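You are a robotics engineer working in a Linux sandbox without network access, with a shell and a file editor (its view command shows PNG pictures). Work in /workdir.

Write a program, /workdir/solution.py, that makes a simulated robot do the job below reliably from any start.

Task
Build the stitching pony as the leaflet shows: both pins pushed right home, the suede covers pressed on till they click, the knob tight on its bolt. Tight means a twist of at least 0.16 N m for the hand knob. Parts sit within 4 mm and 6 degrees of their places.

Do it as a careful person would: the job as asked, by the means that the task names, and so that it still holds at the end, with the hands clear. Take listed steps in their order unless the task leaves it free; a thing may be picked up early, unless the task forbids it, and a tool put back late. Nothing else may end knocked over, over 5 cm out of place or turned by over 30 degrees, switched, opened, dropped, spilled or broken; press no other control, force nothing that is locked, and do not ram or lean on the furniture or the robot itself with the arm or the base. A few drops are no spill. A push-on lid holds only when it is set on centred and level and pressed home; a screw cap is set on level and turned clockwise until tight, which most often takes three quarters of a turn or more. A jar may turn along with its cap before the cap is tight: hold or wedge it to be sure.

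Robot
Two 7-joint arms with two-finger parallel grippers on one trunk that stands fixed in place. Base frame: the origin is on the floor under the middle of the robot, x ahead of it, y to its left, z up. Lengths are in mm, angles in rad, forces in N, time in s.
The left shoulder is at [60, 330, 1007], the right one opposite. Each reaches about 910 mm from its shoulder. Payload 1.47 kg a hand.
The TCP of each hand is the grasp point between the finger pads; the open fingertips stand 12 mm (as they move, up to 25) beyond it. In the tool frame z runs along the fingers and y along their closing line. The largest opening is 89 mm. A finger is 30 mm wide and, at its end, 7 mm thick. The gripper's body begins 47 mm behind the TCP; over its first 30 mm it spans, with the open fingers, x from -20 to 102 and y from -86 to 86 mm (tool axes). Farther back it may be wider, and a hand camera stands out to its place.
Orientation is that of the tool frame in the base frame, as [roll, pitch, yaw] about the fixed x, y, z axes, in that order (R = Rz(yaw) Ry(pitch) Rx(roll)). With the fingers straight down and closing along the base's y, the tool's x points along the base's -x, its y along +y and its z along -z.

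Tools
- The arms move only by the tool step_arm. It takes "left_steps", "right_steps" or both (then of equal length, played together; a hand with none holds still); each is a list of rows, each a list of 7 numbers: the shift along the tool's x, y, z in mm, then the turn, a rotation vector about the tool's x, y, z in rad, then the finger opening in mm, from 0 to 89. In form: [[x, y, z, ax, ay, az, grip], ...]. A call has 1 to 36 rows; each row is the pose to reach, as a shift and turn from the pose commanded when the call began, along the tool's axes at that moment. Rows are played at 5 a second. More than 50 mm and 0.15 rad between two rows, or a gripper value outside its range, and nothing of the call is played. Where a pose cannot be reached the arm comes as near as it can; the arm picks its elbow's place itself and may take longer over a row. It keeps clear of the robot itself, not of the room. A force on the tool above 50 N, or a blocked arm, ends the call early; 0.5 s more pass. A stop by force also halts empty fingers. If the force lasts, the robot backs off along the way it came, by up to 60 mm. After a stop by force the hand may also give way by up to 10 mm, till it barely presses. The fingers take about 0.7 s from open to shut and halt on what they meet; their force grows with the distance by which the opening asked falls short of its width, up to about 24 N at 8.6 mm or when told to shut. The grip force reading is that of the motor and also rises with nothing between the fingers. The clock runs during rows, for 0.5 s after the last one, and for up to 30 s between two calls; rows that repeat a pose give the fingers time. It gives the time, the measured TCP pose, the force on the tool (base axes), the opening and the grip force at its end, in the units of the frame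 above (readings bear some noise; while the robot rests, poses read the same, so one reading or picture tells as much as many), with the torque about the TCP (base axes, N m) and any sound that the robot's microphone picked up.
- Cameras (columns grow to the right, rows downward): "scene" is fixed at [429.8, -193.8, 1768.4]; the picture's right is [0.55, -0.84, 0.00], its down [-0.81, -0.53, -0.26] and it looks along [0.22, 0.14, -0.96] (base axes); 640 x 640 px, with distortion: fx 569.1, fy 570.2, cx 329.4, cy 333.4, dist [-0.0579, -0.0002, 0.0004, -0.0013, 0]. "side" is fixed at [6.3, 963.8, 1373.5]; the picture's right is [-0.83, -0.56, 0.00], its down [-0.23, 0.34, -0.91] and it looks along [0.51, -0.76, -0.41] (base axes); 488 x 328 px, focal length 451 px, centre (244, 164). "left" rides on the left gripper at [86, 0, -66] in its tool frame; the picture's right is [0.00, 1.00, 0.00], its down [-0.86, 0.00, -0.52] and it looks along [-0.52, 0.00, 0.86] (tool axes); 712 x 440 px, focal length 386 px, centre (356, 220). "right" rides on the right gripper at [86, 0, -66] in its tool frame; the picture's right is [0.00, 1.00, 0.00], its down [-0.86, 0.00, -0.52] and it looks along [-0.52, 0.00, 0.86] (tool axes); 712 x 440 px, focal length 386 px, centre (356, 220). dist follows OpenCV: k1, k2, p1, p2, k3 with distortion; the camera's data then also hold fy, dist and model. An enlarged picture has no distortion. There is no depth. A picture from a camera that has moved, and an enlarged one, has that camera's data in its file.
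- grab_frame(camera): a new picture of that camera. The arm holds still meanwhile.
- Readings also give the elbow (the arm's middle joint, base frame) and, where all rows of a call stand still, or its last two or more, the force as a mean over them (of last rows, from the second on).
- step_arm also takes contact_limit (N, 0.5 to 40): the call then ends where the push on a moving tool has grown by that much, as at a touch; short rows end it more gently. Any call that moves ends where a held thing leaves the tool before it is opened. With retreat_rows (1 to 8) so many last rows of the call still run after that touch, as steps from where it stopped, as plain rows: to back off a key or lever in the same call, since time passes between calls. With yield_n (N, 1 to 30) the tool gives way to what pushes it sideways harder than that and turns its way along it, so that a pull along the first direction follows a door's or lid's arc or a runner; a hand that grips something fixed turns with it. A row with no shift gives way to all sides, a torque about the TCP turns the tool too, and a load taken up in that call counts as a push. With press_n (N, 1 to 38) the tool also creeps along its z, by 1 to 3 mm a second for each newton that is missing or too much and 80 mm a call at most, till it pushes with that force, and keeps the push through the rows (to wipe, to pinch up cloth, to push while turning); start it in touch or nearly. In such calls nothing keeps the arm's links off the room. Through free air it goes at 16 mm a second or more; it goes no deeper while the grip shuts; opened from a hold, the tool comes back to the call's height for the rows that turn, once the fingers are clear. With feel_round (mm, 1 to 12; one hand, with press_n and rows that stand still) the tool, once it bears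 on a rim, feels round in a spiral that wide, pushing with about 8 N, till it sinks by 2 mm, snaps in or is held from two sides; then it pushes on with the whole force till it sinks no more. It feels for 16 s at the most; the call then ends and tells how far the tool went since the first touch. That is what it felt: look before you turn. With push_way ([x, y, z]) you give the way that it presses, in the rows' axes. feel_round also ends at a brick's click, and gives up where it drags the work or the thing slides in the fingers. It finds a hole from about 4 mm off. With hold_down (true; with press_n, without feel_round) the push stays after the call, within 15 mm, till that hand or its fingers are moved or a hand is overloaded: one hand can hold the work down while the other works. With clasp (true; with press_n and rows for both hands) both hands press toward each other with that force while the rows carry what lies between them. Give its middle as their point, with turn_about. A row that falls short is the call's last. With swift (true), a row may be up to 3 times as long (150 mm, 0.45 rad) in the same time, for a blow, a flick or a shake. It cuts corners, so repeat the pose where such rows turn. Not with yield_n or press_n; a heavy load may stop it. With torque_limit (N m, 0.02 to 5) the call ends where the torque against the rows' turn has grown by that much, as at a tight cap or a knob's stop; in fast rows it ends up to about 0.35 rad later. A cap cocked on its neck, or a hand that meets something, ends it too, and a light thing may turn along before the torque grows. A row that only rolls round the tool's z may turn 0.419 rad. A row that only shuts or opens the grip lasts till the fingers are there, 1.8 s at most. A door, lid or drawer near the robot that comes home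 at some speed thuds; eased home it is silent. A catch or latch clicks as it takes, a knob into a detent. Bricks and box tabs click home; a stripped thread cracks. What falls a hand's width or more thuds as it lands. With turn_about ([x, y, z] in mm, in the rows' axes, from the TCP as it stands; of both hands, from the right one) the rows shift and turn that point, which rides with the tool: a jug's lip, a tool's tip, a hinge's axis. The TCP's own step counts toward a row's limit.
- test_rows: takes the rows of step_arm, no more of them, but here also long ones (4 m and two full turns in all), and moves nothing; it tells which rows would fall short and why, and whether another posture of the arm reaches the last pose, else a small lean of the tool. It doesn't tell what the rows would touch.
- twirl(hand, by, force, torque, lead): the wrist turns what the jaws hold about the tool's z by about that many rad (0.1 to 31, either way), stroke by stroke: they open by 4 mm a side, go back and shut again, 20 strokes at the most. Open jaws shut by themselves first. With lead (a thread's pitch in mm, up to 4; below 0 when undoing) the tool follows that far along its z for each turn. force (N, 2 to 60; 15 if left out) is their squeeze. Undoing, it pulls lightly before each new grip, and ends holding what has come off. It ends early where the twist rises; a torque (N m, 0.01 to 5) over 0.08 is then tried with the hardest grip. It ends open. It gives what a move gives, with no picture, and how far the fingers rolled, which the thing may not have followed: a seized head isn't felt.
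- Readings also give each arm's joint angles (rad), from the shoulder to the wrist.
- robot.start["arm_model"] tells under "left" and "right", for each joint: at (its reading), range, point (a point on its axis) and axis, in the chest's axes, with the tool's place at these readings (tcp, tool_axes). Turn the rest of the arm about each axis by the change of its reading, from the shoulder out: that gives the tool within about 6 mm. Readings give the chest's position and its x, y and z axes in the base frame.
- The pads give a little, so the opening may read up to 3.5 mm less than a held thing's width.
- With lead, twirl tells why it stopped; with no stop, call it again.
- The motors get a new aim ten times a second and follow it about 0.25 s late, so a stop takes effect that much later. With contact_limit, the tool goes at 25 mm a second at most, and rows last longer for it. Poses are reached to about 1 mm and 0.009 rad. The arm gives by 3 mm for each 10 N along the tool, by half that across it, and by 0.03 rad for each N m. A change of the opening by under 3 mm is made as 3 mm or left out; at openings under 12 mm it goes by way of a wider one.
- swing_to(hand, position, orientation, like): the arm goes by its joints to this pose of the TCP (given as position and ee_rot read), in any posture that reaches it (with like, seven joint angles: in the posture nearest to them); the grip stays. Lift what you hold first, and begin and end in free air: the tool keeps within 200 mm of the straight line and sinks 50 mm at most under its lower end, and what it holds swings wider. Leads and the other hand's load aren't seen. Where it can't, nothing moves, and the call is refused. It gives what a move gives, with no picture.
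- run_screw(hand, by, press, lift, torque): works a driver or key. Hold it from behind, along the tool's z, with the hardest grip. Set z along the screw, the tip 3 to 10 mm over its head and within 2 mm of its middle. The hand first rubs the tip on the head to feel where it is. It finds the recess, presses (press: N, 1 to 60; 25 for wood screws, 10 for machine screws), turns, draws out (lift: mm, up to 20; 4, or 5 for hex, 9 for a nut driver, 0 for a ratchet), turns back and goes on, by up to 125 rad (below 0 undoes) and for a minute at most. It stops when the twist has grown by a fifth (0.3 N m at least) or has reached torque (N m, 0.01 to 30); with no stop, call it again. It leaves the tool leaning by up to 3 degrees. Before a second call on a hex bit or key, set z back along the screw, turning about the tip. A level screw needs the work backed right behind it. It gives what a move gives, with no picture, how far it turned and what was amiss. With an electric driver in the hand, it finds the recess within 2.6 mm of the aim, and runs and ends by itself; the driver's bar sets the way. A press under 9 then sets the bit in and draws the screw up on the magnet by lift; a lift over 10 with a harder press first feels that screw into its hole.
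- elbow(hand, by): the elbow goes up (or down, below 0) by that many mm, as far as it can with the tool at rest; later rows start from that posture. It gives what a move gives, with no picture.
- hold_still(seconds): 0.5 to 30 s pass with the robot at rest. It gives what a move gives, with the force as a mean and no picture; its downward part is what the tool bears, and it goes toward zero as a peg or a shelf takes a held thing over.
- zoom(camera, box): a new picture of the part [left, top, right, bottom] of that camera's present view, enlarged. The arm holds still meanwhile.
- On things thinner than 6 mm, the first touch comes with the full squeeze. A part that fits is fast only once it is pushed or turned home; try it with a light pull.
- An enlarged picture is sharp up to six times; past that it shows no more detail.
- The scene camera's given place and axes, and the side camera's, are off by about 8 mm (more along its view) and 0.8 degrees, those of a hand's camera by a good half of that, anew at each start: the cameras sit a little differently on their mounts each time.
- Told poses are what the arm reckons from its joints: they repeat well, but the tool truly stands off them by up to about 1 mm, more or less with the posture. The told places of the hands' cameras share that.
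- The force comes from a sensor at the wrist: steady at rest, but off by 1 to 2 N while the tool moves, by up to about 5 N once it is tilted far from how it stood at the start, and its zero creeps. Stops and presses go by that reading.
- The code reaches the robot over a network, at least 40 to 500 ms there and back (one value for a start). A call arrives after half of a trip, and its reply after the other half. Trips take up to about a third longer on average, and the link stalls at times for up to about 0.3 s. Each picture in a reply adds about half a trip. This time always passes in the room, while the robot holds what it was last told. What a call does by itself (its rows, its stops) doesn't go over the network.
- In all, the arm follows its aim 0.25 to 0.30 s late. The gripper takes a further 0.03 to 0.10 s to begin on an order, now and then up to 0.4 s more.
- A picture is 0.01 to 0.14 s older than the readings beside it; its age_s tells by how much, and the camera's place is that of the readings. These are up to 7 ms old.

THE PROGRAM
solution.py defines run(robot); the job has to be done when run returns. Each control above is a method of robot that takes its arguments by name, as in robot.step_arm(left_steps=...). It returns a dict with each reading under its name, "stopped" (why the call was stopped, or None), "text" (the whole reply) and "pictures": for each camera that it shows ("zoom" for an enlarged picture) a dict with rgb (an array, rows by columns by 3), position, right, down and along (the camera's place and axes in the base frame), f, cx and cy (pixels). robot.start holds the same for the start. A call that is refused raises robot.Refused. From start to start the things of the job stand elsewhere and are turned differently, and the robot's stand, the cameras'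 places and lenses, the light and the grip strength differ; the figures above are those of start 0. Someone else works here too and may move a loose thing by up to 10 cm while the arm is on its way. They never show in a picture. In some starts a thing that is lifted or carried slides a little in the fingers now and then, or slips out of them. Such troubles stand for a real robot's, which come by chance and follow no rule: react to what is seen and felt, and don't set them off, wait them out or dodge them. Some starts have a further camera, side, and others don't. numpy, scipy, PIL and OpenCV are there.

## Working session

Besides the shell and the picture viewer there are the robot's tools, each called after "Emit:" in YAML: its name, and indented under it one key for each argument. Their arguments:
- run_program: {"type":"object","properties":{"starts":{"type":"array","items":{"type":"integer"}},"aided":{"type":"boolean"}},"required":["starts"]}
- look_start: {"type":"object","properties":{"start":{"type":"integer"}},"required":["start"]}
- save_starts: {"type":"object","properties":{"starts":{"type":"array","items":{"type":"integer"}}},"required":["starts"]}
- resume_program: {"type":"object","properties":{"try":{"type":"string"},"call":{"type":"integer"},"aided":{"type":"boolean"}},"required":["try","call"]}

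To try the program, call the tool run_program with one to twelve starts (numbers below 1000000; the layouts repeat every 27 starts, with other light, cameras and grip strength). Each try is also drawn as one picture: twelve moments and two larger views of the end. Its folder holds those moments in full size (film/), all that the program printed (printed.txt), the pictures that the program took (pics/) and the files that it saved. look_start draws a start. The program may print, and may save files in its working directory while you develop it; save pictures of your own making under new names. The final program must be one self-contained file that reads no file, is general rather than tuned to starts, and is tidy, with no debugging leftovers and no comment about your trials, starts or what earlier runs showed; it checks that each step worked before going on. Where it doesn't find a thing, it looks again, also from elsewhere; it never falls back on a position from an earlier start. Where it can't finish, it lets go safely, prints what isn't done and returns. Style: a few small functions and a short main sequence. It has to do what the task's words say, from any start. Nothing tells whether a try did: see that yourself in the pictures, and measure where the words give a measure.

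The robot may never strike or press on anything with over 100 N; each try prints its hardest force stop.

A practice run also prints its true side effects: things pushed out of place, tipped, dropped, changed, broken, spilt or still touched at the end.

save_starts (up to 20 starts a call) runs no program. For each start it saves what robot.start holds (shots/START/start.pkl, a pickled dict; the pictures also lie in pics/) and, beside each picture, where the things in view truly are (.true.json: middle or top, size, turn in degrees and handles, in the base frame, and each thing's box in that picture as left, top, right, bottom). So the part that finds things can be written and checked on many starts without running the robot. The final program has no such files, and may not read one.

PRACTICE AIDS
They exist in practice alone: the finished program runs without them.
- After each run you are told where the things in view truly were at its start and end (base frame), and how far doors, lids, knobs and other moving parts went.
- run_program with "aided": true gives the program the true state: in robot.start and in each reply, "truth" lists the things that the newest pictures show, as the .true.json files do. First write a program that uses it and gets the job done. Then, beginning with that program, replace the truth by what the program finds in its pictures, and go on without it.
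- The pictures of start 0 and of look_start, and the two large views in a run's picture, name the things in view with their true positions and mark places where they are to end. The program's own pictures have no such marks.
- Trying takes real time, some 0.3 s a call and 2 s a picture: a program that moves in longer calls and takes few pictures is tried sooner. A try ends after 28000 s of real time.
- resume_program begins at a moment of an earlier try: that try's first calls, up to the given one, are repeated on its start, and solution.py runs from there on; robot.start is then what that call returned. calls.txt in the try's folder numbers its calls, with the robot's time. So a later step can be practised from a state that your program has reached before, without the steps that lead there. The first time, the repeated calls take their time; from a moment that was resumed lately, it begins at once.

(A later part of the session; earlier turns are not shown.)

```bash
cd /workdir && cat src/k_fitting.py src/i_seats.py
```

```text
# ---------------------------------------------------------------- fitting parts

PROBES = np.vstack([0 * Z, ring(1.3, 0, 5)[[0, 2, 4, 1, 3]], ring(2.5, 0, 7)[[3, 0, 4, 1, 5, 2, 6]]])
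TWISTS = rad([0, 4, -4, 0, 8, -8, 12, -12, 17, -17, 22, -22, 0])
ENOUGH = {"pin": 20, "cover": 10, "bolt": 6}  # how far a part that has gone in may still stand out, if not 5 mm
FIRM = 35
PITCH, TIGHT = 1.5, 0.28


def push(arm, tool, axis, force, pace=1.6):
    """Go along the axis through the tool pose until the push has grown by the force. A hand that gives way to it is sent back."""
    anchor = arm.other.aim
    if arm.line(shift((4 + 0.3 * force) * axis) @ tool, pace, contact_limit=force) and arm.other.span is not None:
        arm.other.line(anchor, 2)


def wiggle(arm, tool, axis):
    """Circle outward and back round the tool pose, so that a close fit that bears on its rim finds the hole."""
    shares = np.linspace(-1, 1, 72)
    spiral = 2.5 * (1 - np.abs(shares))[:, None] * np.c_[np.cos(28 * shares), np.sin(28 * shares), 0 * shares]
    arm.line(tool, 2)
    arm.play([shift(point) @ tool for point in apply(frame(axis, X), spiral)])


def click(arm, thing, tool, axis, reach):
    """Push on past the tool pose, bit by bit, until the part clicks or the push is firm. Gives whether it came to that."""
    for depth in range(6, reach, 3):
        if arm.line(shift(depth * axis) @ tool, 1.5) or thing.fast or -arm.read("force") @ axis > FIRM:
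            return True


def screw(arm, angle, pace, lead=PITCH, **options):
    """Roll the tool by the angle, following the thread. Gives how far it turned, and whether that was stopped."""
    start, angles = arm.aim, np.linspace(0, angle, int(abs(angle) / pace) + 2)[1:]
    stopped = arm.play([start @ turn(a * Z) @ shift(0, 0, lead * a / 2 / np.pi) for a in angles], **options)
    return rotvec(inv(start) @ arm.aim)[2], bool(stopped)


def start_thread(arm, idle):
    """Turn the knob under a light push. Gives whether a light pull then shows that the thread has taken it."""
    turned, _ = screw(arm, STROKE, 0.2, press_n=5)
    arm.line(arm.aim @ shift(0, 0, -13), 1.5)
    arm.load.fast = (arm.read("force") - idle) @ arm.T[:3, 2] > 3
    if arm.load.fast:
        arm.line(arm.aim @ shift(0, 0, 8), 2)
    else:
        screw(arm, -turned, 0.3)
    return arm.load.fast


def insert(arm, seat, aim):
    """Push the load into its seat; where it bears on a rim, measure again and try a little to the side."""
    thing, short, twists = arm.load, seat.depth, iter(TWISTS)
    enough, force = (ENOUGH.get(thing.kind, 5), 10 if thing.kind == "cover" else 6) if seat.host else (5, 6)
    for probe in PROBES[:2 if not seat.host else 6 if thing.kind == "cover" else None]:
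        see_load(arm, see_seat(arm, seat), seat)
        deep = short < seat.depth - 20
        twist = turn(next(twists) * seat.axis, seat.T[:3, 3]) if thing.kind == "bolt" and deep else np.eye(4)
        tool = shift(apply(frame(seat.axis, X), probe) / (1 + deep)) @ twist @ aim()
        leeway = enough - 3 if seat.host and thing.kind in ("pin", "bolt") else seat.spare
        if gap(apply(shift(-leeway * seat.axis) @ tool, hand_points(arm.width, 4)), arm.obstacles()).min() < -2:
            raise Trouble(f"the {thing.kind} sits askew in the hand")
        arm.line(shift(-(short + 4) * seat.axis) @ tool, 6)
        idle = arm.read("force")
        if deep and seat.steady:
            wiggle(arm, shift((2 - short) * seat.axis) @ tool, seat.axis)
        push(arm, tool, seat.axis, force)
        if seat.short(thing) < enough:
            see_load(arm, see_seat(arm, seat), seat)
        if seat.short(thing) < enough and not (seat.steady and thing.kind == "knob" and not start_thread(arm, idle)):
            return
        short = min((apply(seat.T, thing.shape.middle) - thing.middle) @ seat.axis, seat.depth + 1)
        arm.line(shift(-4 * seat.axis) @ arm.aim, 3)
    raise Trouble(f"the {thing.kind} doesn't go in")


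def put(plan, seat):
    """Carry the load to its seat and fit it there, while the other hand holds against a sideways push."""
    arm, thing = plan.arm, plan.arm.load
    spin = min(SYMMETRIES[thing.kind], key=lambda S: norm(rotvec(inv(seat.T @ S) @ plan.end @ arm.hold)))

    def aim():
        return seat.T @ spin @ inv(arm.hold)

    arm.go(*plan.target.path(aim())[::-1])
    arm.reserve(*plan.target.path(aim()))
    if seat.host:
        watch(arm, seat)
    see_load(arm, see_seat(arm, seat), seat)
    if seat.steady:
        steady(arm.other, seat.steady)
    else:
        arm.line(shift(-(seat.depth + STANDOFF) * seat.axis) @ aim(), 10)
    try:
        insert(arm, seat, aim)
        if seat.host and thing.kind == "cover":
            click(arm, thing, aim(), seat.axis, 22)
    except Trouble:
        if arm.load:
            arm.line(plan.target.path(aim())[-1], 5)
        raise
    withdraw(arm, thing, seat)


def withdraw(arm, thing, seat):
    """Take both hands off, and look where the part has come to rest."""
    for hand in (arm, arm.other):
        if hand.span is not None:
            let_go(hand)
    if seat.carrier:
        see_rest(arm.cell, thing, seat, see_seat(arm, seat))


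def pokes(thing, seat):
    """The poses of the shut hand, in the part's frame, at which the fingertips bear on the middle of the part's back."""
    axis, tools = seat.T[:3, :3].T @ seat.axis, []
    back = thing.shape.middle + axis * ((thing.shape.corners - thing.shape.middle) @ axis).min()
    for way, spin in itertools.product(np.vstack([Z, ring(0.35, 1, 8), ring(0.7, 1, 8)]), spins(12)):
        T = frame(axis, X + Y) @ frame(way, X) @ spin
        tips = apply(T, fingers(0).corners)
        tools.append(shift(back - tips[tips @ axis > (tips @ axis).max() - 0.4].mean(0)) @ T)
    return np.array(tools), np.zeros(len(tools)), 6 * (1 - np.array(tools)[:, :3, 2] @ axis)


def press(cell, thing, seat):
    """Push a part right home with the fingertips."""
    stations = [seat.station(arm, thing, pokes(thing, seat)) for arm in seat.arms]
    if not (plan := cheapest([(station, station) for station in stations])):
        raise Trouble(f"no hand can press on the {thing.kind}")
    arm, hover, poke, short = plan.arm, plan.start @ shift(0, 0, -HOVER), inv(seat.T) @ plan.start, seat.short(thing)
    arm.other.park()
    arm.open(0)
    arm.go(hover, plan.start)
    arm.reserve(hover, plan.start)
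    if seat.steady:
        steady(arm.other, seat.steady)
    see_seat(arm, seat)
    tool = seat.T @ poke
    before = shift(-(STANDOFF + max(short, 0)) * seat.axis) @ tool
    arm.line(before, 15)
    push(arm, tool, seat.axis, 10, 1)
    firm = thing.kind == "cover" and click(arm, thing, tool, seat.axis, 34)
    thing.T = shift((arm.T - tool)[:3, 3]) @ seat.T
    arm.line(before, 5)
    arm.line(hover, 15)
    arm.reserve()
    withdraw(arm, thing, seat)
    thing.fast = thing.fast or bool(firm) and seat.short(thing) < 3.5


def twist_tight(arm):
    """Turn the held knob stroke by stroke, slowly once it is snug, until the wrist feels the twist."""
    snug, idle = False, arm.read("moment")
    for _ in range(30):
        turned = 0
        while turned < STROKE - 0.03:
            angle, stopped = screw(arm, 0.08, 0.045) if snug else screw(arm, STROKE - turned, 0.3, torque_limit=0.15)
            turned, snug, twist = turned + angle, snug or stopped, (idle - arm.read("moment")) @ arm.T[:3, 2]
            if twist > TIGHT:
                return
        arm.open(opening(arm.span))
        screw(arm, -turned, 0.4, 0)
        snug, idle = twist > 0.1, arm.read("moment")
        arm.open(0)
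        if abs(arm.width - arm.span) > 5:
            raise Trouble("the hand lost its hold on the knob")
    raise Trouble("the knob doesn't get tight")


def tighten(cell, knob, seat):
    """Screw the knob tight while the other hand holds the bolt's head."""
    (arm,), spin = seat.arms, inv(seat.T) @ knob.T
    knob.T = seat.T @ frame(Z, spin[:3, 0], spin[2, 3] * Z)
    steady(arm.other, seat.steady)
    station = seat.station(arm, knob, T=knob.T)
    if not (plan := cheapest([(station, station)])):
        raise Trouble("no hand can get at the knob")
    grasp = grip(plan, knob)
    try:
        twist_tight(arm)
    finally:
        knob.T = arm.T @ inv(grasp)
    withdraw(arm, knob, seat)


# ---------------------------------------------------------------- where the parts go

# On the base: the place, the way in, how deep that is, the part that receives it and the one to hold against the push.
FITS = {
    "spacer": (shift(0, 0, 18), -Z, 40, "base", None),
    "jaw": (shift(-23.3, 0, 26), -Z, 48, "base", None),
    "pin": (frame(X, Y, (-43.6, 12, 43)), X, 74, "base", "base"),
    "cover": (shift(-9.3, 0, 196.5), -Z, 20, "jaw", None),
    "bolt": (frame(X, Y, (-31.3, 0, 125)), X, 84.2, "jaw", "base"),
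    "washer": (frame(X, Y, (34.1, 0, 125)), -X, 21.6, "bolt", "bolt"),
    "knob": (frame(X, Y, (46.5, 0, 125)), -X, 6.4, "bolt", "bolt"),
    "wax": (shift(100, 0, 6), -Z, 12, "base", None),
    "post": (shift(-100, 0, 6), -Z, 12, "base", None),
    "reel": (shift(-100, 0, 18), -Z, 58, "post", None)}
SPARE = {"washer": 3.3}  # how far the fingers may keep a part from its place
STANDOFF = 14
STROKE = rad(120)

# Where the boards hold parts: the board, the place on it and how deep that is.
HOLDERS = {
    "jaw": [("jaw board", shift(x, 85, 9) @ S, 28) for x in (-70, 20) for S in spins(2)],
    "pin": [("jaw board", frame(X, Z, (-75, -25, 25)), 6), ("parts board", frame(-X, Z, (69.7, -95, 25)), 6)],
    "bolt": [("jaw board", frame(X, Z, (-46, -95.3, 25)), 6)],
    "washer": [("parts board", frame(X, Z, (-75.5, -15, 23)), 7)]}

# Which of its own directions may point up when a part is set down for a new grasp, if not just z.
STANDS = {"spacer": (Z, -Z, X, Y), "cover": (Z, -Z, X), "pin": (X, Z), "bolt": (X, Z), "knob": (Z, Y), "post": (Z, X), "wax": (Z, X)}


class Seat:
    """A place for a part, on a carrier or else on the table. The host is the part that receives it."""

    def __init__(self, cell, kind, place, carrier=None, way=-Z, depth=0, host=None, steady=None, price=0):
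        self.kind, self.place, self.carrier, self.way, self.depth = kind, place, carrier, way, depth
        self.host, self.steady, self.price = host or carrier, steady, price
        self.spare, self.floor = SPARE.get(kind, 0) if host else 0, TABLE if carrier else lowest(SHAPES[kind], place[None])[0]
        self.arms = cell.arms if not steady else [cell.left if self.axis[1] < 0 else cell.right]

    @property
    def axis(self):
        return self.carrier.T[:3, :3] @ self.way if self.carrier else self.way

    @property
    def T(self):
        T = self.carrier.T @ self.place if self.carrier else self.place
        if self.host is self.carrier:
            return T
        off = apply(self.host.T @ inv(self.carrier.T @ self.host.place), self.mouth(T)) - self.mouth(T)
        return shift(off - (off @ self.axis) * self.axis) @ T

    def mouth(self, T):
        """Where the part first meets its host on the way to this pose."""
        return T[:3, 3] + self.axis * ((SHAPES[self.kind].corners @ T[:3, :3].T @ self.axis).max() - self.depth)

    def short(self, thing):
        """How far the part stands out of the seat; infinite if it isn't in line with it."""
        short = (apply(self.T, thing.shape.middle) - thing.middle) @ self.axis
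        stray = thing.shape.distance(apply(inv(self.T) @ shift(short * self.axis) @ thing.T, thing.shape.corners)).max()
        return short if stray < 6 and short > -14 else np.inf

    def station(self, arm, thing, choice=None, T=None):
        T = shift(-self.spare * self.axis) @ (self.T if T is None else T)
        station = Station(arm, thing, T, -(self.depth + STANDOFF + SAG * (not self.steady)) * self.axis, choice, self.floor)
        if self.kind == "knob" and self.steady:
            off_axis = norm(np.cross(station.tools[..., :3, 3] - self.T[:3, 3], self.axis), axis=-1)
            station.prices[(off_axis > 1) | (station.tools[..., :3, 2] @ self.axis < 0.999)] = np.inf
            station.stroke = STROKE
        return station


def open_seats(cell, kind, but=None):
    """The places on the pony that no part of this kind has taken, but for the given one."""
    place, way, depth, host, steady = FITS[kind]
    seats = []
    for S in spins(PARTS.count(kind)):
        if not any(np.allclose(thing.place, S @ place) for thing in cell.built(kind) if thing is not but):
            hosts = sorted(cell.built(host), key=lambda thing: norm((thing.place - S @ place)[:3, 3]))
            seats.append(Seat(cell, kind, S @ place, cell.base, apply(S, way), depth, hosts[0], steady and cell.built(steady)[0]))
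    return seats


def base_price(cell, T):
    """How ill a pose suits the base: it is best between the boards and across the robot, with the post's end to the left."""
    (front, middle), (post,), (x, y, z) = table_front(cell), cell.loose("post"), T[:3, 3]
    room = gap(apply(T, cell.base.shape.spread(6)), cell.known(cell.base), 20, False).min()
    askew = norm(rotvec(T @ turn(np.pi / 2 * Z))) + abs(z - TABLE) / 10
    return (abs(x - max(front + 75, 530)) / 25 + abs(y - middle) / 30 + 8 * askew + max(70 - abs(x - post.middle[0]), 0) ** 2 / 400
            + (20 / room if room > 3 else 50))


def base_seats(cell):
    front, middle = table_front(cell)
    poses = [shift(max(front + 75, 530) + x, middle + y, TABLE) @ turn((yaw - np.pi / 2) * Z)
             for x, y, yaw in itertools.product(range(-20, 200, 10), range(-30, 31, 10), (0, -0.15, 0.15))]
    return sorted([Seat(cell, "base", T, price=base_price(cell, T)) for T in poses], key=lambda seat: seat.price)[:3]


def standing(shape, up):
    """The pose in which the shape rests at the origin on the side opposite to up."""
    planes, weight = ConvexHull(shape.corners).equations, shape.skin.mean(0)
    down = planes[(planes[:, :3] @ up / -(planes[:, :3] @ weight + planes[:, 3])).argmin(), :3]
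    T = inv(frame(-down, X + Y + Z, shape.middle))
    return shift(0, 0, -lowest(shape, T[None])[0]) @ T


def free_spots(cell, thing):
    """Points on the table or on a board, in different regions, each with the radius of the free room round it."""
    front, middle = table_front(cell)
    origin, free = np.array([front, middle - 500]), np.pad(np.ones((240, 498), np.uint8), 1)
    for other in cell.known(thing):
        for k, hull in enumerate(other.shape.hulls):
            outline = cv2.convexHull(((apply(other.T, hull.points)[:, :2] - origin)[:, ::-1] / 2).astype(np.int32))
            cv2.drawContours(free, [outline], 0, 0, 1 if other.kind in BOARDS and k == 0 else cv2.FILLED)
    room = 2 * cv2.distanceTransform(free, cv2.DIST_L2, 5).ravel()
    points = origin + 2 * np.indices(free.shape).reshape(2, -1).T
    anchors = [(540, middle + y) for y in (-330, -180, 180, 330)] + [(660, middle + y) for y in (-130, 0, 130)]
    for k in {(np.minimum(room, 65) - norm(points - anchor, axis=1) / 4).argmax() for anchor in anchors}:
        on_board = gap(np.r_[points[k], TABLE + 4], boards(cell), table=False) < 0
        yield np.r_[points[k], TABLE + 9 * on_board], room[k]


def stages(cell, thing):
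    """Seats where a part can wait for a new grasp."""
    if thing is cell.base:
        return base_seats(cell)
    seats, spots = [], list(free_spots(cell, thing))
    for up in STANDS.get(thing.kind, (Z,)):
        T = standing(thing.shape, up)
        radius = norm(apply(T, thing.shape.corners)[:, :2], axis=1).max()
        tippy = apply(T, thing.shape.corners)[:, 2].max() / radius / 2
        seats += [Seat(cell, thing.kind, shift(spot) @ S @ T, price=tippy + 60 / room)
                  for spot, room in spots if room > radius + 6 for S in spins(12)]
    for kind, place, depth in HOLDERS.get(thing.kind, ()):
        seat = Seat(cell, thing.kind, place, cell.loose(kind)[0], depth=depth)
        if seat.short(thing) > 5 and gap(apply(seat.T, thing.shape.skin), cell.known(thing, seat.carrier), table=False).min() > 4:
            seats.append(seat)
    return seats


def plan_via_stage(cell, thing, starts, ends):
    """A plan that sets the part down so that a second grasp can serve one of the end stations, or at least is likelier to."""
    def outlook(seat):
        there, on = (min([(offers[seat][s.arm] + s.prices.min(0)).min() for s in stations], default=0) for stations in (starts, ends))
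        same_side_up = (seat.T[2, :3] @ SYMMETRIES[thing.kind][:, :3, :3] @ thing.T[2, :3]).max() > 0.9
        return seat.price + there + min(on, 12 + 12 * same_side_up + sum(min(offer.min(), 5) for offer in offers[seat].values()))

    seats, fallback = stages(cell, thing), None
    offers = {seat: {arm: seat.station(arm, thing).prices.min(0) + grasps(thing.kind)[2] for arm in cell.arms} for seat in seats}
    for seat in seats:
        seat.price += cell.random.random()
    for _ in range(min(len(seats), 16)):
        seats.remove(seat := min(seats, key=outlook))
        stations = {arm: seat.station(arm, thing) for arm in cell.arms}
        if plan := cheapest([(start, stations[start.arm]) for start in starts]):
            if not ends or cheapest([(stations[end.arm], end) for end in ends]):
                return plan, seat
            fallback = fallback or (plan, seat)
        for other in seats:
            other.price += norm(apply(other.T, thing.shape.middle) - apply(seat.T, thing.shape.middle)) < 30
    return fallback


def way_out(thing, seats):
    """The shift that frees a part: back along its way in if it is part way into a seat, else upward."""
    for seat in seats:
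        if seat.short(thing) < seat.depth:
            return -(seat.depth + STANDOFF - seat.short(thing)) * seat.axis
    return 60 * Z


def plan_move(cell, thing, seats):
    """A plan that takes the part to the first of the seats that one grasp can serve, else to a stage, and that seat."""
    starts = {arm: Station(arm, thing, thing.T, way_out(thing, seats)) for arm in cell.arms}
    ends = [[seat.station(arm, thing) for arm in seat.arms] for seat in seats]
    for seat, stations in zip(seats, ends):
        if plan := cheapest([(starts[end.arm], end) for end in stations]):
            return plan, seat
    return plan_via_stage(cell, thing, list(starts.values()), ends and ends[0])


def stuck_in(cell, cover):
    """A loose part that reaches deep into a cover, if there is any."""
    for other in cell.loose(*RESTS):
        if other is not cover and other.sure and gap(apply(other.T, other.shape.skin), [cover], table=False).min() < -5:
            return other


def burden(cell, thing):
    """A loose part that lies on this one, if there is any."""
    rising = carry([shift(0, 0, z) @ thing.T for z in (6, 12, 20, 30)], thing.shape.skin)
    for other in cell.loose(*RESTS):
        if other is not thing and other.sure and gap(rising, [other], table=False).min() < min(gap(apply(thing.T, thing.shape.skin), [other], table=False).min() - 1, -2):
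            return other


def hindrance(cell, thing, seats):
    """A loose part that keeps all hands from the seats, if there is any."""
    others = [other for other in cell.loose(*RESTS) if other is not thing and other.sure]
    others.sort(key=lambda other: -apply(other.T, other.shape.corners)[:, 2].max())
    for count, other in enumerate([None, *others]):
        stations = [seat.station(arm, thing) for seat in seats for arm in seat.arms]
        for station in stations:
            station.obstacles = cell.known(thing, *others[:count])
        if cheapest([(station, station) for station in stations]):
            return other


def neighbour(cell, thing):
    """A loose part that stands close to this one, if there is any."""
    near = [other for other in cell.loose(*RESTS) if other is not thing and other.sure
            and gap(apply(thing.T, thing.shape.skin), [other], 40, False).min() < 35]
    return near[cell.random.integers(len(near))] if near else None


def next_part(cell, kind):
    """The loose part of this kind to take next, and the open seats in the order that leaves its twin the nearer one."""
    def rank(thing):
        entered = any(seat.short(thing) < seat.depth for seat in seats)
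        return not entered, not thing.sure, bool(burden(cell, thing)), thing.T[2, 2] > 0.995, -thing.T[2, 0]

    seats = open_seats(cell, kind)
    thing, *twins = sorted(cell.loose(kind), key=rank)
    sign, point = (-1, twins[0].middle) if twins and twins[0].sure else (1, thing.middle)
    return thing, sorted(seats, key=lambda seat: sign * norm(seat.T[:3, 3] - point))
```

Emit:
run_program:
  starts: [49,50,77,76,51,52,48,47,53,37]
  aided: true

```text
start 49: the program ran to its end; ended at 2138 s after 1235 calls; force stops 0; side effects: none; picture: runs/052_start49/film.png
truly, at the start (base frame, mm): pony base middle [702.0, 63.0, 769.0], turned 49.0 degrees; spacer block middle [801.0, -106.0, 768.0], turned 91.0 degrees; pony jaw middle [578.0, 439.0, 766.0], turned -123.0 degrees; red headed pin middle [600.0, 462.0, 753.0], turned 142.0 degrees; pony jaw middle [472.0, 346.0, 753.0], turned -44.0 degrees; red headed pin middle [511.0, -254.0, 765.0], turned 173.0 degrees; carriage bolt middle [505.0, 302.0, 753.0], turned -101.0 degrees; wide washer middle [601.0, -144.0, 763.0], turned 175.0 degrees; reel post middle [588.0, -298.0, 784.0], turned 85.0 degrees; waxed thread reel middle [651.0, -307.0, 772.0], turned -49.0 degrees; round wax cake middle [674.0, -238.0, 762.0], turned 114.0 degrees; suede jaw cover middle [720.0, 255.0, 761.0], turned -90.0 degrees; suede jaw cover middle [574.0, 224.0, 756.0], turned -103.0 degrees; hand knob middle [609.0, -238.0, 762.0], turned -147.0 degrees; pony parts board middle [610.0, -220.0, 754.0], turned -95.0 degrees; jaw board middle [635.0, 340.0, 758.0], turned -90.0 degrees
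truly, at the end (base frame, mm): pony base middle [528.0, 57.0, 769.0], turned -88.0 degrees; spacer block middle [528.0, 57.0, 786.0], turned 92.0 degrees; pony jaw middle [528.0, 41.0, 861.0], turned 92.0 degrees; red headed pin middle [539.0, 74.0, 782.0], turned -177.0 degrees; pony jaw middle [527.0, 73.0, 861.0], turned -88.0 degrees; red headed pin middle [516.0, 40.0, 782.0], turned 2.0 degrees; carriage bolt middle [528.0, 52.0, 864.0], turned -89.0 degrees; wide washer middle [528.0, 22.0, 863.0], turned -177.0 degrees; reel post middle [524.0, 157.0, 781.0], turned 137.0 degrees; waxed thread reel middle [523.0, 157.0, 781.0], turned -29.0 degrees; round wax cake middle [532.0, -43.0, 759.0], turned -147.0 degrees; suede jaw cover middle [528.0, 65.0, 949.0], turned 92.0 degrees; suede jaw cover middle [528.0, 48.0, 949.0], turned 93.0 degrees; hand knob middle [529.0, 6.0, 863.0], turned -179.0 degrees
Starting this step afresh: the spacer doesn't go in
The pony is built.
cpu 335 MB 227

start 50: the program ran to its end; ended at 1618 s after 1012 calls; force stops 0; side effects: none; picture: runs/052_start50/film.png
truly, at the start (base frame, mm): pony base middle [694.0, 5.0, 769.0], turned -114.0 degrees; spacer block middle [780.0, -208.0, 774.0], turned -135.0 degrees; pony jaw middle [708.0, 445.0, 771.0], turned -82.0 degrees; red headed pin middle [786.0, 369.0, 747.0], turned -150.0 degrees; pony jaw middle [722.0, 301.0, 844.0], turned -82.0 degrees; red headed pin middle [533.0, -315.0, 765.0], turned 174.0 degrees; carriage bolt middle [539.0, 312.0, 765.0], turned 144.0 degrees; wide washer middle [621.0, -203.0, 763.0], turned 176.0 degrees; reel post middle [610.0, -358.0, 784.0], turned 86.0 degrees; waxed thread reel middle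 [696.0, -348.0, 772.0], turned 110.0 degrees; round wax cake middle [715.0, -285.0, 762.0], turned 86.0 degrees; suede jaw cover middle [770.0, 204.0, 752.0], turned -86.0 degrees; suede jaw cover middle [599.0, 217.0, 756.0], turned -21.0 degrees; hand knob middle [645.0, -246.0, 762.0], turned 121.0 degrees; pony parts board middle [630.0, -279.0, 754.0], turned -94.0 degrees; jaw board middle [634.0, 316.0, 758.0], turned -82.0 degrees
truly, at the end (base frame, mm): pony base middle [548.0, 16.0, 769.0], turned -92.0 degrees; spacer block middle [548.0, 15.0, 786.0], turned -92.0 degrees; pony jaw middle [549.0, 32.0, 861.0], turned -92.0 degrees; red headed pin middle [560.0, 32.0, 782.0], turned 178.0 degrees; pony jaw middle [547.0, -1.0, 861.0], turned 88.0 degrees; red headed pin middle [535.0, -1.0, 782.0], turned -3.0 degrees; carriage bolt middle [548.0, 11.0, 864.0], turned -93.0 degrees; wide washer middle [546.0, -19.0, 863.0], turned 178.0 degrees; reel post middle [552.0, 115.0, 781.0], turned -27.0 degrees; waxed thread reel middle [553.0, 115.0, 781.0], turned 133.0 degrees; round wax cake middle [545.0, -84.0, 759.0], turned -158.0 degrees; suede jaw cover middle [548.0, 24.0, 949.0], turned 88.0 degrees; suede jaw cover middle [548.0, 7.0, 949.0], turned 87.0 degrees; hand knob middle [545.0, -36.0, 863.0], turned -1.0 degrees
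Starting this step afresh: the cover doesn't go in
The pony is built.
cpu 298 MB 222

start 77: the program ran to its end; ended at 1044 s after 630 calls; force stops 0; side effects: none; picture: runs/052_start77/film.png
truly, at the start (base frame, mm): pony base middle [694.0, 5.0, 769.0], turned -114.0 degrees; spacer block middle [781.0, -208.0, 774.0], turned -135.0 degrees; pony jaw middle [708.0, 445.0, 771.0], turned -82.0 degrees; red headed pin middle [786.0, 369.0, 747.0], turned -150.0 degrees; pony jaw middle [722.0, 301.0, 844.0], turned -82.0 degrees; red headed pin middle [533.0, -315.0, 765.0], turned 174.0 degrees; carriage bolt middle [539.0, 313.0, 765.0], turned 144.0 degrees; wide washer middle [621.0, -203.0, 763.0], turned 176.0 degrees; reel post middle [610.0, -357.0, 784.0], turned 86.0 degrees; waxed thread reel middle [696.0, -348.0, 772.0], turned 110.0 degrees; round wax cake middle [715.0, -285.0, 762.0], turned 86.0 degrees; suede jaw cover middle [770.0, 204.0, 752.0], turned -86.0 degrees; suede jaw cover middle [599.0, 217.0, 756.0], turned -21.0 degrees; hand knob middle [645.0, -246.0, 762.0], turned 121.0 degrees
truly, at the end (base frame, mm): pony base middle [546.0, 19.0, 769.0], turned -90.0 degrees; spacer block middle [547.0, 19.0, 786.0], turned -90.0 degrees; pony jaw middle [547.0, 35.0, 861.0], turned -90.0 degrees; red headed pin middle [786.0, 369.0, 747.0], turned -150.0 degrees; pony jaw middle [810.0, 359.0, 771.0], turned 7.0 degrees; red headed pin middle [533.0, -315.0, 765.0], turned 174.0 degrees; carriage bolt middle [539.0, 313.0, 765.0], turned -74.0 degrees; wide washer middle [621.0, -203.0, 763.0], turned 176.0 degrees; reel post middle [610.0, -357.0, 784.0], turned 86.0 degrees; waxed thread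 reel middle [696.0, -348.0, 772.0], turned 110.0 degrees; round wax cake middle [715.0, -285.0, 762.0], turned 86.0 degrees; suede jaw cover middle [770.0, 204.0, 752.0], turned -86.0 degrees; suede jaw cover middle [599.0, 217.0, 756.0], turned -29.0 degrees; hand knob middle [645.0, -246.0, 762.0], turned 121.0 degrees
Starting this step afresh: the jaw slipped out of the left hand
Starting this step afresh: no hand can get at the pin
Starting this step afresh: no hand can get at the pin
Starting this step afresh: no hand can get at the pin
Starting this step afresh: no hand can get at the pin
Starting this step afresh: no hand can get at the pin
Starting this step afresh: no hand can get at the pin
Starting this step afresh: no hand can get at the pin
Starting this step afresh: the pin isn't where it was
Starting this step afresh: no hand can get at the pin
Starting this step afresh: no hand can get at the pin
Starting this step afresh: no hand can get at the pin
Starting this step afresh: the pin isn't where it was
Starting this step afresh: no hand can get at the pin
Stopped, as it failed too often. Not done: jaw, pin, pin, cover, cover, bolt, washer, knob, wax, post, reel
cpu 284 MB 225

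start 76: the program ran to its end; ended at 1445 s after 849 calls; force stops 0; side effects: none; picture: runs/052_start76/film.png
truly, at the start (base frame, mm): pony base middle [702.0, 63.0, 769.0], turned 49.0 degrees; spacer block middle [801.0, -106.0, 768.0], turned 91.0 degrees; pony jaw middle [578.0, 439.0, 766.0], turned -123.0 degrees; red headed pin middle [600.0, 462.0, 753.0], turned 142.0 degrees; pony jaw middle [472.0, 346.0, 753.0], turned -44.0 degrees; red headed pin middle [511.0, -255.0, 765.0], turned 173.0 degrees; carriage bolt middle [505.0, 302.0, 753.0], turned -101.0 degrees; wide washer middle [601.0, -144.0, 763.0], turned 175.0 degrees; reel post middle [588.0, -298.0, 784.0], turned 85.0 degrees; waxed thread reel middle [651.0, -308.0, 772.0], turned -49.0 degrees; round wax cake middle [674.0, -238.0, 762.0], turned 114.0 degrees; suede jaw cover middle [720.0, 255.0, 761.0], turned -90.0 degrees; suede jaw cover middle [574.0, 224.0, 756.0], turned -103.0 degrees; hand knob middle [609.0, -238.0, 762.0], turned -147.0 degrees; pony parts board middle [610.0, -220.0, 754.0], turned -95.0 degrees; jaw board middle [635.0, 340.0, 758.0], turned -90.0 degrees
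truly, at the end (base frame, mm): pony base middle [528.0, 58.0, 769.0], turned -90.0 degrees; spacer block middle [528.0, 58.0, 786.0], turned 90.0 degrees; pony jaw middle [528.0, 42.0, 861.0], turned 90.0 degrees; red headed pin middle [540.0, 75.0, 782.0], turned -180.0 degrees; pony jaw middle [528.0, 75.0, 861.0], turned -90.0 degrees; red headed pin middle [516.0, 41.0, 782.0], turned -1.0 degrees; carriage bolt middle [528.0, 54.0, 864.0], turned -90.0 degrees; wide washer middle [528.0, 24.0, 863.0], turned -180.0 degrees; reel post middle [529.0, 158.0, 781.0], turned 0.0 degrees; waxed thread reel middle [528.0, 159.0, 781.0], turned 7.0 degrees; round wax cake middle [527.0, -41.0, 759.0], turned -160.0 degrees; suede jaw cover middle [528.0, 67.0, 949.0], turned 89.0 degrees; suede jaw cover middle [528.0, 50.0, 949.0], turned 89.0 degrees; hand knob middle [529.0, 7.0, 863.0], turned -180.0 degrees
The pony is built.
cpu 264 MB 230

start 51: the program ran to its end; ended at 1441 s after 882 calls; force stops 0; side effects: none; picture: runs/052_start51/film.png
truly, at the start (base frame, mm): pony base middle [700.0, -22.0, 769.0], turned 22.0 degrees; spacer block middle [838.0, -198.0, 773.0], turned 124.0 degrees; pony jaw middle [771.0, 370.0, 844.0], turned -87.0 degrees; red headed pin middle [662.0, 350.0, 765.0], turned -179.0 degrees; pony jaw middle [708.0, 344.0, 758.0], turned 95.0 degrees; red headed pin middle [590.0, -333.0, 765.0], turned 178.0 degrees; carriage bolt middle [594.0, 308.0, 765.0], turned 44.0 degrees; wide washer middle [670.0, -215.0, 763.0], turned -180.0 degrees; reel post middle [670.0, -370.0, 784.0], turned 90.0 degrees; waxed thread reel middle [751.0, -359.0, 772.0], turned 14.0 degrees; round wax cake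 middle [770.0, -290.0, 762.0], turned 90.0 degrees; suede jaw cover middle [840.0, 130.0, 747.0], turned 113.0 degrees; suede jaw cover middle [713.0, 191.0, 756.0], turned -97.0 degrees; hand knob middle [681.0, -255.0, 762.0], turned -120.0 degrees
truly, at the end (base frame, mm): pony base middle [604.0, 4.0, 769.0], turned -92.0 degrees; spacer block middle [604.0, 4.0, 786.0], turned 87.0 degrees; pony jaw middle [603.0, -12.0, 861.0], turned 88.0 degrees; red headed pin middle [616.0, 20.0, 782.0], turned 178.0 degrees; pony jaw middle [605.0, 20.0, 861.0], turned -93.0 degrees; red headed pin middle [591.0, -12.0, 782.0], turned -4.0 degrees; carriage bolt middle [603.0, -1.0, 864.0], turned -93.0 degrees; wide washer middle [602.0, -31.0, 863.0], turned 177.0 degrees; reel post middle [608.0, 104.0, 781.0], turned 141.0 degrees; waxed thread reel middle [608.0, 104.0, 781.0], turned 38.0 degrees; round wax cake middle [600.0, -96.0, 759.0], turned -173.0 degrees; suede jaw cover middle [604.0, -5.0, 949.0], turned -92.0 degrees; suede jaw cover middle [604.0, 12.0, 949.0], turned 87.0 degrees; hand knob middle [601.0, -47.0, 863.0], turned -1.0 degrees
The pony is built.
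cpu 253 MB 226

start 52: the program ran to its end; ended at 1980 s after 1244 calls; force stops 0; side effects: sp bolt is still touched; picture: runs/052_start52/film.png
truly, at the start (base frame, mm): pony base middle [636.0, -71.0, 769.0], turned 167.0 degrees; spacer block middle [705.0, -194.0, 768.0], turned 5.0 degrees; pony jaw middle [592.0, 207.0, 758.0], turned 85.0 degrees; red headed pin middle [555.0, 237.0, 765.0], turned 179.0 degrees; pony jaw middle [432.0, 162.0, 755.0], turned -25.0 degrees; red headed pin middle [469.0, -419.0, 765.0], turned 178.0 degrees; carriage bolt middle [486.0, 197.0, 765.0], turned 171.0 degrees; wide washer middle [550.0, -301.0, 763.0], turned 180.0 degrees; reel post middle [549.0, -456.0, 784.0], turned 89.0 degrees; waxed thread reel middle [614.0, -461.0, 772.0], turned -171.0 degrees; round wax cake middle [649.0, -378.0, 762.0], turned 89.0 degrees; suede jaw cover middle [718.0, 99.0, 755.0], turned 1.0 degrees; suede jaw cover middle [519.0, 83.0, 756.0], turned 16.0 degrees; hand knob middle [560.0, -402.0, 762.0], turned 127.0 degrees; pony parts board middle [564.0, -377.0, 754.0], turned -91.0 degrees; jaw board middle [581.0, 190.0, 758.0], turned -89.0 degrees
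truly, at the end (base frame, mm): pony base middle [611.0, -101.0, 769.0], turned -91.0 degrees; spacer block middle [611.0, -101.0, 786.0], turned -90.0 degrees; pony jaw middle [611.0, -88.0, 861.0], turned -90.0 degrees; red headed pin middle [623.0, -83.0, 783.0], turned -3.0 degrees; pony jaw middle [611.0, -119.0, 861.0], turned 90.0 degrees; red headed pin middle [599.0, -119.0, 782.0], turned 1.0 degrees; carriage bolt middle [611.0, -108.0, 864.0], turned -179.0 degrees; wide washer middle [612.0, -139.0, 862.0], turned -178.0 degrees; reel post middle [549.0, -456.0, 784.0], turned 89.0 degrees; waxed thread reel middle [614.0, -461.0, 772.0], turned -171.0 degrees; round wax cake middle [649.0, -378.0, 762.0], turned 89.0 degrees; suede jaw cover middle [610.0, -98.0, 948.0], turned 89.0 degrees; suede jaw cover middle [611.0, -113.0, 949.0], turned -91.0 degrees; hand knob middle [613.0, -162.0, 863.0], turned 1.0 degrees; pony parts board middle [564.0, -377.0, 754.0], turned -91.0 degrees; jaw board middle [580.0, 190.0, 758.0], turned -89.0 degrees
Starting this step afresh: the base isn't where it was
Starting this step afresh: the spacer slipped out of the right hand
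Starting this step afresh: the pin slipped out of the left hand
Starting this step afresh: the bolt doesn't go in
Starting this step afresh: the right hand got no good hold on the knob
Starting this step afresh: the right hand got no good hold on the knob
Starting this step afresh: the right hand got no good hold on the knob
Starting this step afresh: the right hand got no good hold on the knob
Starting this step afresh: the right hand got no good hold on the knob
Starting this step afresh: the right hand got no good hold on the knob
Starting this step afresh: the right hand got no good hold on the knob
Starting this step afresh: the right hand got no good hold on the knob
Starting this step afresh: the right hand got no good hold on the knob
Starting this step afresh: the right hand got no good hold on the knob
Starting this step afresh: the right hand got no good hold on the knob
DEV STOP
cpu 349 MB 228

start 48: the program ran to its end; ended at 1655 s after 879 calls; force stops 0; side effects: none; picture: runs/052_start48/film.png
truly, at the start (base frame, mm): pony base middle [565.0, -108.0, 769.0], turned -27.0 degrees; spacer block middle [687.0, -314.0, 773.0], turned 66.0 degrees; pony jaw middle [590.0, 264.0, 844.0], turned -84.0 degrees; red headed pin middle [482.0, 237.0, 765.0], turned -176.0 degrees; pony jaw middle [525.0, 156.0, 764.0], turned -84.0 degrees; red headed pin middle [423.0, -406.0, 765.0], turned 168.0 degrees; carriage bolt middle [416.0, 190.0, 765.0], turned -18.0 degrees; wide washer middle [523.0, -304.0, 763.0], turned 170.0 degrees; reel post middle [495.0, -457.0, 784.0], turned 80.0 degrees; waxed thread reel middle [594.0, -475.0, 772.0], turned 80.0 degrees; round wax cake middle [584.0, -358.0, 762.0], turned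 35.0 degrees; suede jaw cover middle [652.0, 96.0, 756.0], turned 35.0 degrees; suede jaw cover middle [516.0, 71.0, 756.0], turned 104.0 degrees; hand knob middle [547.0, -425.0, 762.0], turned -166.0 degrees; jaw board middle [512.0, 192.0, 758.0], turned -84.0 degrees; pony parts board middle [524.0, -381.0, 754.0], turned -100.0 degrees
truly, at the end (base frame, mm): pony base middle [559.0, -96.0, 769.0], turned -88.0 degrees; spacer block middle [559.0, -97.0, 786.0], turned 92.0 degrees; pony jaw middle [559.0, -80.0, 861.0], turned -88.0 degrees; red headed pin middle [571.0, -79.0, 782.0], turned -178.0 degrees; pony jaw middle [560.0, -113.0, 861.0], turned 92.0 degrees; red headed pin middle [547.0, -114.0, 782.0], turned 1.0 degrees; carriage bolt middle [560.0, -101.0, 864.0], turned -177.0 degrees; wide washer middle [562.0, -131.0, 863.0], turned -177.0 degrees; reel post middle [557.0, 3.0, 781.0], turned -68.0 degrees; waxed thread reel middle [557.0, 3.0, 781.0], turned 57.0 degrees; round wax cake middle [563.0, -197.0, 759.0], turned 135.0 degrees; suede jaw cover middle [560.0, -105.0, 949.0], turned 92.0 degrees; suede jaw cover middle [559.0, -88.0, 949.0], turned 92.0 degrees; hand knob middle [562.0, -148.0, 863.0], turned 5.0 degrees; pony parts board middle [524.0, -381.0, 754.0], turned -100.0 degrees
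The pony is built.
cpu 265 MB 228

start 47: the program ran to its end; ended at 1456 s after 863 calls; force stops 0; side effects: none; picture: runs/052_start47/film.png
truly, at the start (base frame, mm): pony base middle [684.0, -22.0, 769.0], turned 6.0 degrees; spacer block middle [773.0, -144.0, 768.0], turned -121.0 degrees; pony jaw middle [720.0, 254.0, 844.0], turned -91.0 degrees; red headed pin middle [610.0, 240.0, 765.0], turned 177.0 degrees; pony jaw middle [719.0, 164.0, 844.0], turned -91.0 degrees; red headed pin middle [545.0, -427.0, 765.0], turned -170.0 degrees; carriage bolt middle [539.0, 202.0, 765.0], turned 1.0 degrees; wide washer middle [600.0, -295.0, 763.0], turned -168.0 degrees; reel post middle [631.0, -447.0, 784.0], turned 102.0 degrees; waxed thread reel middle [698.0, -444.0, 772.0], turned 8.0 degrees; round wax cake middle [713.0, -349.0, 762.0], turned 102.0 degrees; suede jaw cover middle [780.0, 110.0, 747.0], turned -177.0 degrees; suede jaw cover middle [659.0, 132.0, 756.0], turned 42.0 degrees; hand knob middle [599.0, -361.0, 762.0], turned 7.0 degrees; jaw board middle [634.0, 192.0, 758.0], turned -91.0 degrees; pony parts board middle [630.0, -366.0, 754.0], turned -78.0 degrees
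truly, at the end (base frame, mm): pony base middle [553.0, -90.0, 769.0], turned -92.0 degrees; spacer block middle [553.0, -90.0, 786.0], turned -92.0 degrees; pony jaw middle [553.0, -106.0, 861.0], turned 88.0 degrees; red headed pin middle [565.0, -74.0, 782.0], turned -180.0 degrees; pony jaw middle [553.0, -74.0, 861.0], turned -92.0 degrees; red headed pin middle [541.0, -106.0, 782.0], turned -3.0 degrees; carriage bolt middle [553.0, -95.0, 864.0], turned -91.0 degrees; wide washer middle [553.0, -125.0, 863.0], turned 179.0 degrees; reel post middle [557.0, 10.0, 781.0], turned 115.0 degrees; waxed thread reel middle [557.0, 11.0, 781.0], turned -128.0 degrees; round wax cake middle [550.0, -189.0, 759.0], turned 162.0 degrees; suede jaw cover middle [553.0, -99.0, 949.0], turned 89.0 degrees; suede jaw cover middle [553.0, -82.0, 949.0], turned 88.0 degrees; hand knob middle [553.0, -141.0, 863.0], turned -179.0 degrees
The pony is built.
cpu 255 MB 225

start 53: the program ran to its end; ended at 1566 s after 865 calls; force stops 0; side effects: none; picture: runs/052_start53/film.png
truly, at the start (base frame, mm): pony base middle [643.0, -38.0, 769.0], turned 178.0 degrees; spacer block middle [721.0, -199.0, 768.0], turned 73.0 degrees; pony jaw middle [558.0, 159.0, 765.0], turned -136.0 degrees; red headed pin middle [554.0, 242.0, 765.0], turned -178.0 degrees; pony jaw middle [668.0, 173.0, 844.0], turned -87.0 degrees; red headed pin middle [476.0, -426.0, 765.0], turned 176.0 degrees; carriage bolt middle [486.0, 199.0, 765.0], turned -56.0 degrees; wide washer middle [560.0, -311.0, 763.0], turned 178.0 degrees; reel post middle [555.0, -466.0, 784.0], turned 88.0 degrees; waxed thread reel middle [617.0, -476.0, 772.0], turned -158.0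 degrees; round wax cake middle [625.0, -377.0, 762.0], turned -23.0 degrees; suede jaw cover middle [671.0, 115.0, 761.0], turned -87.0 degrees; suede jaw cover middle [533.0, 103.0, 756.0], turned 31.0 degrees; hand knob middle [538.0, -423.0, 762.0], turned -87.0 degrees; jaw board middle [581.0, 195.0, 758.0], turned -87.0 degrees; pony parts board middle [572.0, -387.0, 754.0], turned -92.0 degrees
truly, at the end (base frame, mm): pony base middle [503.0, -99.0, 769.0], turned -90.0 degrees; spacer block middle [503.0, -99.0, 786.0], turned 90.0 degrees; pony jaw middle [503.0, -115.0, 861.0], turned 90.0 degrees; red headed pin middle [515.0, -82.0, 782.0], turned -179.0 degrees; pony jaw middle [503.0, -82.0, 861.0], turned -90.0 degrees; red headed pin middle [490.0, -115.0, 782.0], turned 0.0 degrees; carriage bolt middle [503.0, -103.0, 864.0], turned -90.0 degrees; wide washer middle [503.0, -133.0, 863.0], turned -179.0 degrees; reel post middle [503.0, 1.0, 781.0], turned -48.0 degrees; waxed thread reel middle [502.0, 1.0, 781.0], turned -166.0 degrees; round wax cake middle [503.0, -198.0, 759.0], turned 64.0 degrees; suede jaw cover middle [503.0, -90.0, 949.0], turned 90.0 degrees; suede jaw cover middle [503.0, -107.0, 949.0], turned -90.0 degrees; hand knob middle [503.0, -150.0, 863.0], turned 2.0 degrees; pony parts board middle [572.0, -387.0, 754.0], turned -92.0 degrees
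Starting this step afresh: the jaw isn't home
The pony is built.
cpu 258 MB 222

start 37: the program ran to its end; ended at 1484 s after 859 calls; force stops 0; side effects: none; picture: runs/052_start37/film.png
truly, at the start (base frame, mm): pony base middle [706.0, -23.0, 769.0], turned -157.0 degrees; spacer block middle [842.0, -200.0, 768.0], turned -92.0 degrees; pony jaw middle [595.0, 167.0, 757.0], turned 54.0 degrees; red headed pin middle [647.0, 349.0, 765.0], turned 176.0 degrees; pony jaw middle [753.0, 269.0, 844.0], turned -93.0 degrees; red headed pin middle [590.0, -333.0, 765.0], turned 178.0 degrees; carriage bolt middle [575.0, 314.0, 765.0], turned -15.0 degrees; wide washer middle [670.0, -215.0, 763.0], turned -180.0 degrees; reel post middle [670.0, -370.0, 784.0], turned 90.0 degrees; waxed thread reel middle [715.0, -359.0, 772.0], turned 19.0 degrees; round wax cake middle [637.0, -332.0, 762.0], turned 2.0 degrees; suede jaw cover middle [791.0, 166.0, 754.0], turned -92.0 degrees; suede jaw cover middle [600.0, 249.0, 756.0], turned -39.0 degrees; hand knob middle [712.0, -294.0, 762.0], turned 60.0 degrees; jaw board middle [670.0, 300.0, 758.0], turned -92.0 degrees; pony parts board middle [685.0, -290.0, 754.0], turned -90.0 degrees
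truly, at the end (base frame, mm): pony base middle [620.0, -25.0, 769.0], turned -99.0 degrees; spacer block middle [620.0, -25.0, 786.0], turned -99.0 degrees; pony jaw middle [618.0, -42.0, 861.0], turned 81.0 degrees; red headed pin middle [635.0, -11.0, 782.0], turned 165.0 degrees; pony jaw middle [623.0, -9.0, 861.0], turned -99.0 degrees; red headed pin middle [606.0, -40.0, 782.0], turned -9.0 degrees; carriage bolt middle [620.0, -30.0, 864.0], turned -98.0 degrees; wide washer middle [616.0, -60.0, 863.0], turned 172.0 degrees; reel post middle [637.0, 73.0, 781.0], turned 119.0 degrees; waxed thread reel middle [638.0, 73.0, 781.0], turned -10.0 degrees; round wax cake middle [605.0, -124.0, 759.0], turned 119.0 degrees; suede jaw cover middle [622.0, -17.0, 949.0], turned 81.0 degrees; suede jaw cover middle [619.0, -34.0, 949.0], turned 81.0 degrees; hand knob middle [614.0, -76.0, 863.0], turned -10.0 degrees
Starting this step afresh: the cover slipped out of the left hand
The pony is built.
cpu 254 MB 225
```

```bash
cd /workdir && cat dev/lg.sh; grep -n "PRINT" runs/052_start52/log.txt | cut -c1-160; grep -n "PRINT" runs/052_start77/log.txt | cut -c1-160
```

```text
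#!/bin/bash
# lg.sh RUN from_call to_call
awk -v a=$2 -v b=$3 '{n=substr($1,2)+0; if(n>=a&&n<=b)print}' /workdir/runs/$1/log.txt | grep -v "CONTACT" | sed 's/ c[0-9]*\]/]/; s/ views//; s/  */ /g' | cut -c1-${4:-180}
49:[101 183s c66] PRINT Starting this step afresh: the base isn't where it was
83:[156 273s c77] PRINT Starting this step afresh: the spacer slipped out of the right hand
142:[277 471s c115] PRINT Starting this step afresh: the pin slipped out of the left hand
365:[683 1085s c229] PRINT Starting this step afresh: the bolt doesn't go in
487:[907 1450s c293] PRINT Starting this step afresh: the right hand got no good hold on the knob
501:[941 1505s c299] PRINT Starting this step afresh: the right hand got no good hold on the knob
515:[976 1562s c304] PRINT Starting this step afresh: the right hand got no good hold on the knob
529:[1011 1618s c310] PRINT Starting this step afresh: the right hand got no good hold on the knob
543:[1046 1671s c316] PRINT Starting this step afresh: the right hand got no good hold on the knob
557:[1078 1721s c321] PRINT Starting this step afresh: the right hand got no good hold on the knob
571:[1111 1773s c327] PRINT Starting this step afresh: the right hand got no good hold on the knob
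585:[1144 1823s c332] PRINT Starting this step afresh: the right hand got no good hold on the knob
599:[1177 1875s c338] PRINT Starting this step afresh: the right hand got no good hold on the knob
613:[1210 1927s c343] PRINT Starting this step afresh: the right hand got no good hold on the knob
627:[1244 1980s c349] PRINT Starting this step afresh: the right hand got no good hold on the knob
89:[186 307s c90] PRINT Starting this step afresh: the jaw slipped out of the left hand
101:[221 364s c106] PRINT Starting this step afresh: no hand can get at the pin
112:[256 417s c120] PRINT Starting this step afresh: no hand can get at the pin
121:[274 452s c130] PRINT Starting this step afresh: no hand can get at the pin
130:[294 487s c141] PRINT Starting this step afresh: no hand can get at the pin
143:[348 565s c158] PRINT Starting this step afresh: no hand can get at the pin
154:[385 633s c173] PRINT Starting this step afresh: no hand can get at the pin
163:[404 669s c186] PRINT Starting this step afresh: no hand can get at the pin
177:[440 733s c202] PRINT Starting this step afresh: the pin isn't where it was
189:[473 785s c218] PRINT Starting this step afresh: no hand can get at the pin
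198:[491 820s c228] PRINT Starting this step afresh: no hand can get at the pin
207:[510 852s c238] PRINT Starting this step afresh: no hand can get at the pin
219:[532 897s c250] PRINT Starting this step afresh: the pin isn't where it was
235:[627 1030s c284] PRINT Starting this step afresh: no hand can get at the pin
236:[627 1030s c284] PRINT Stopped, as it failed too often. Not done: jaw, pin, pin, cover, cover, bolt, washer, knob, wax, post, reel
```

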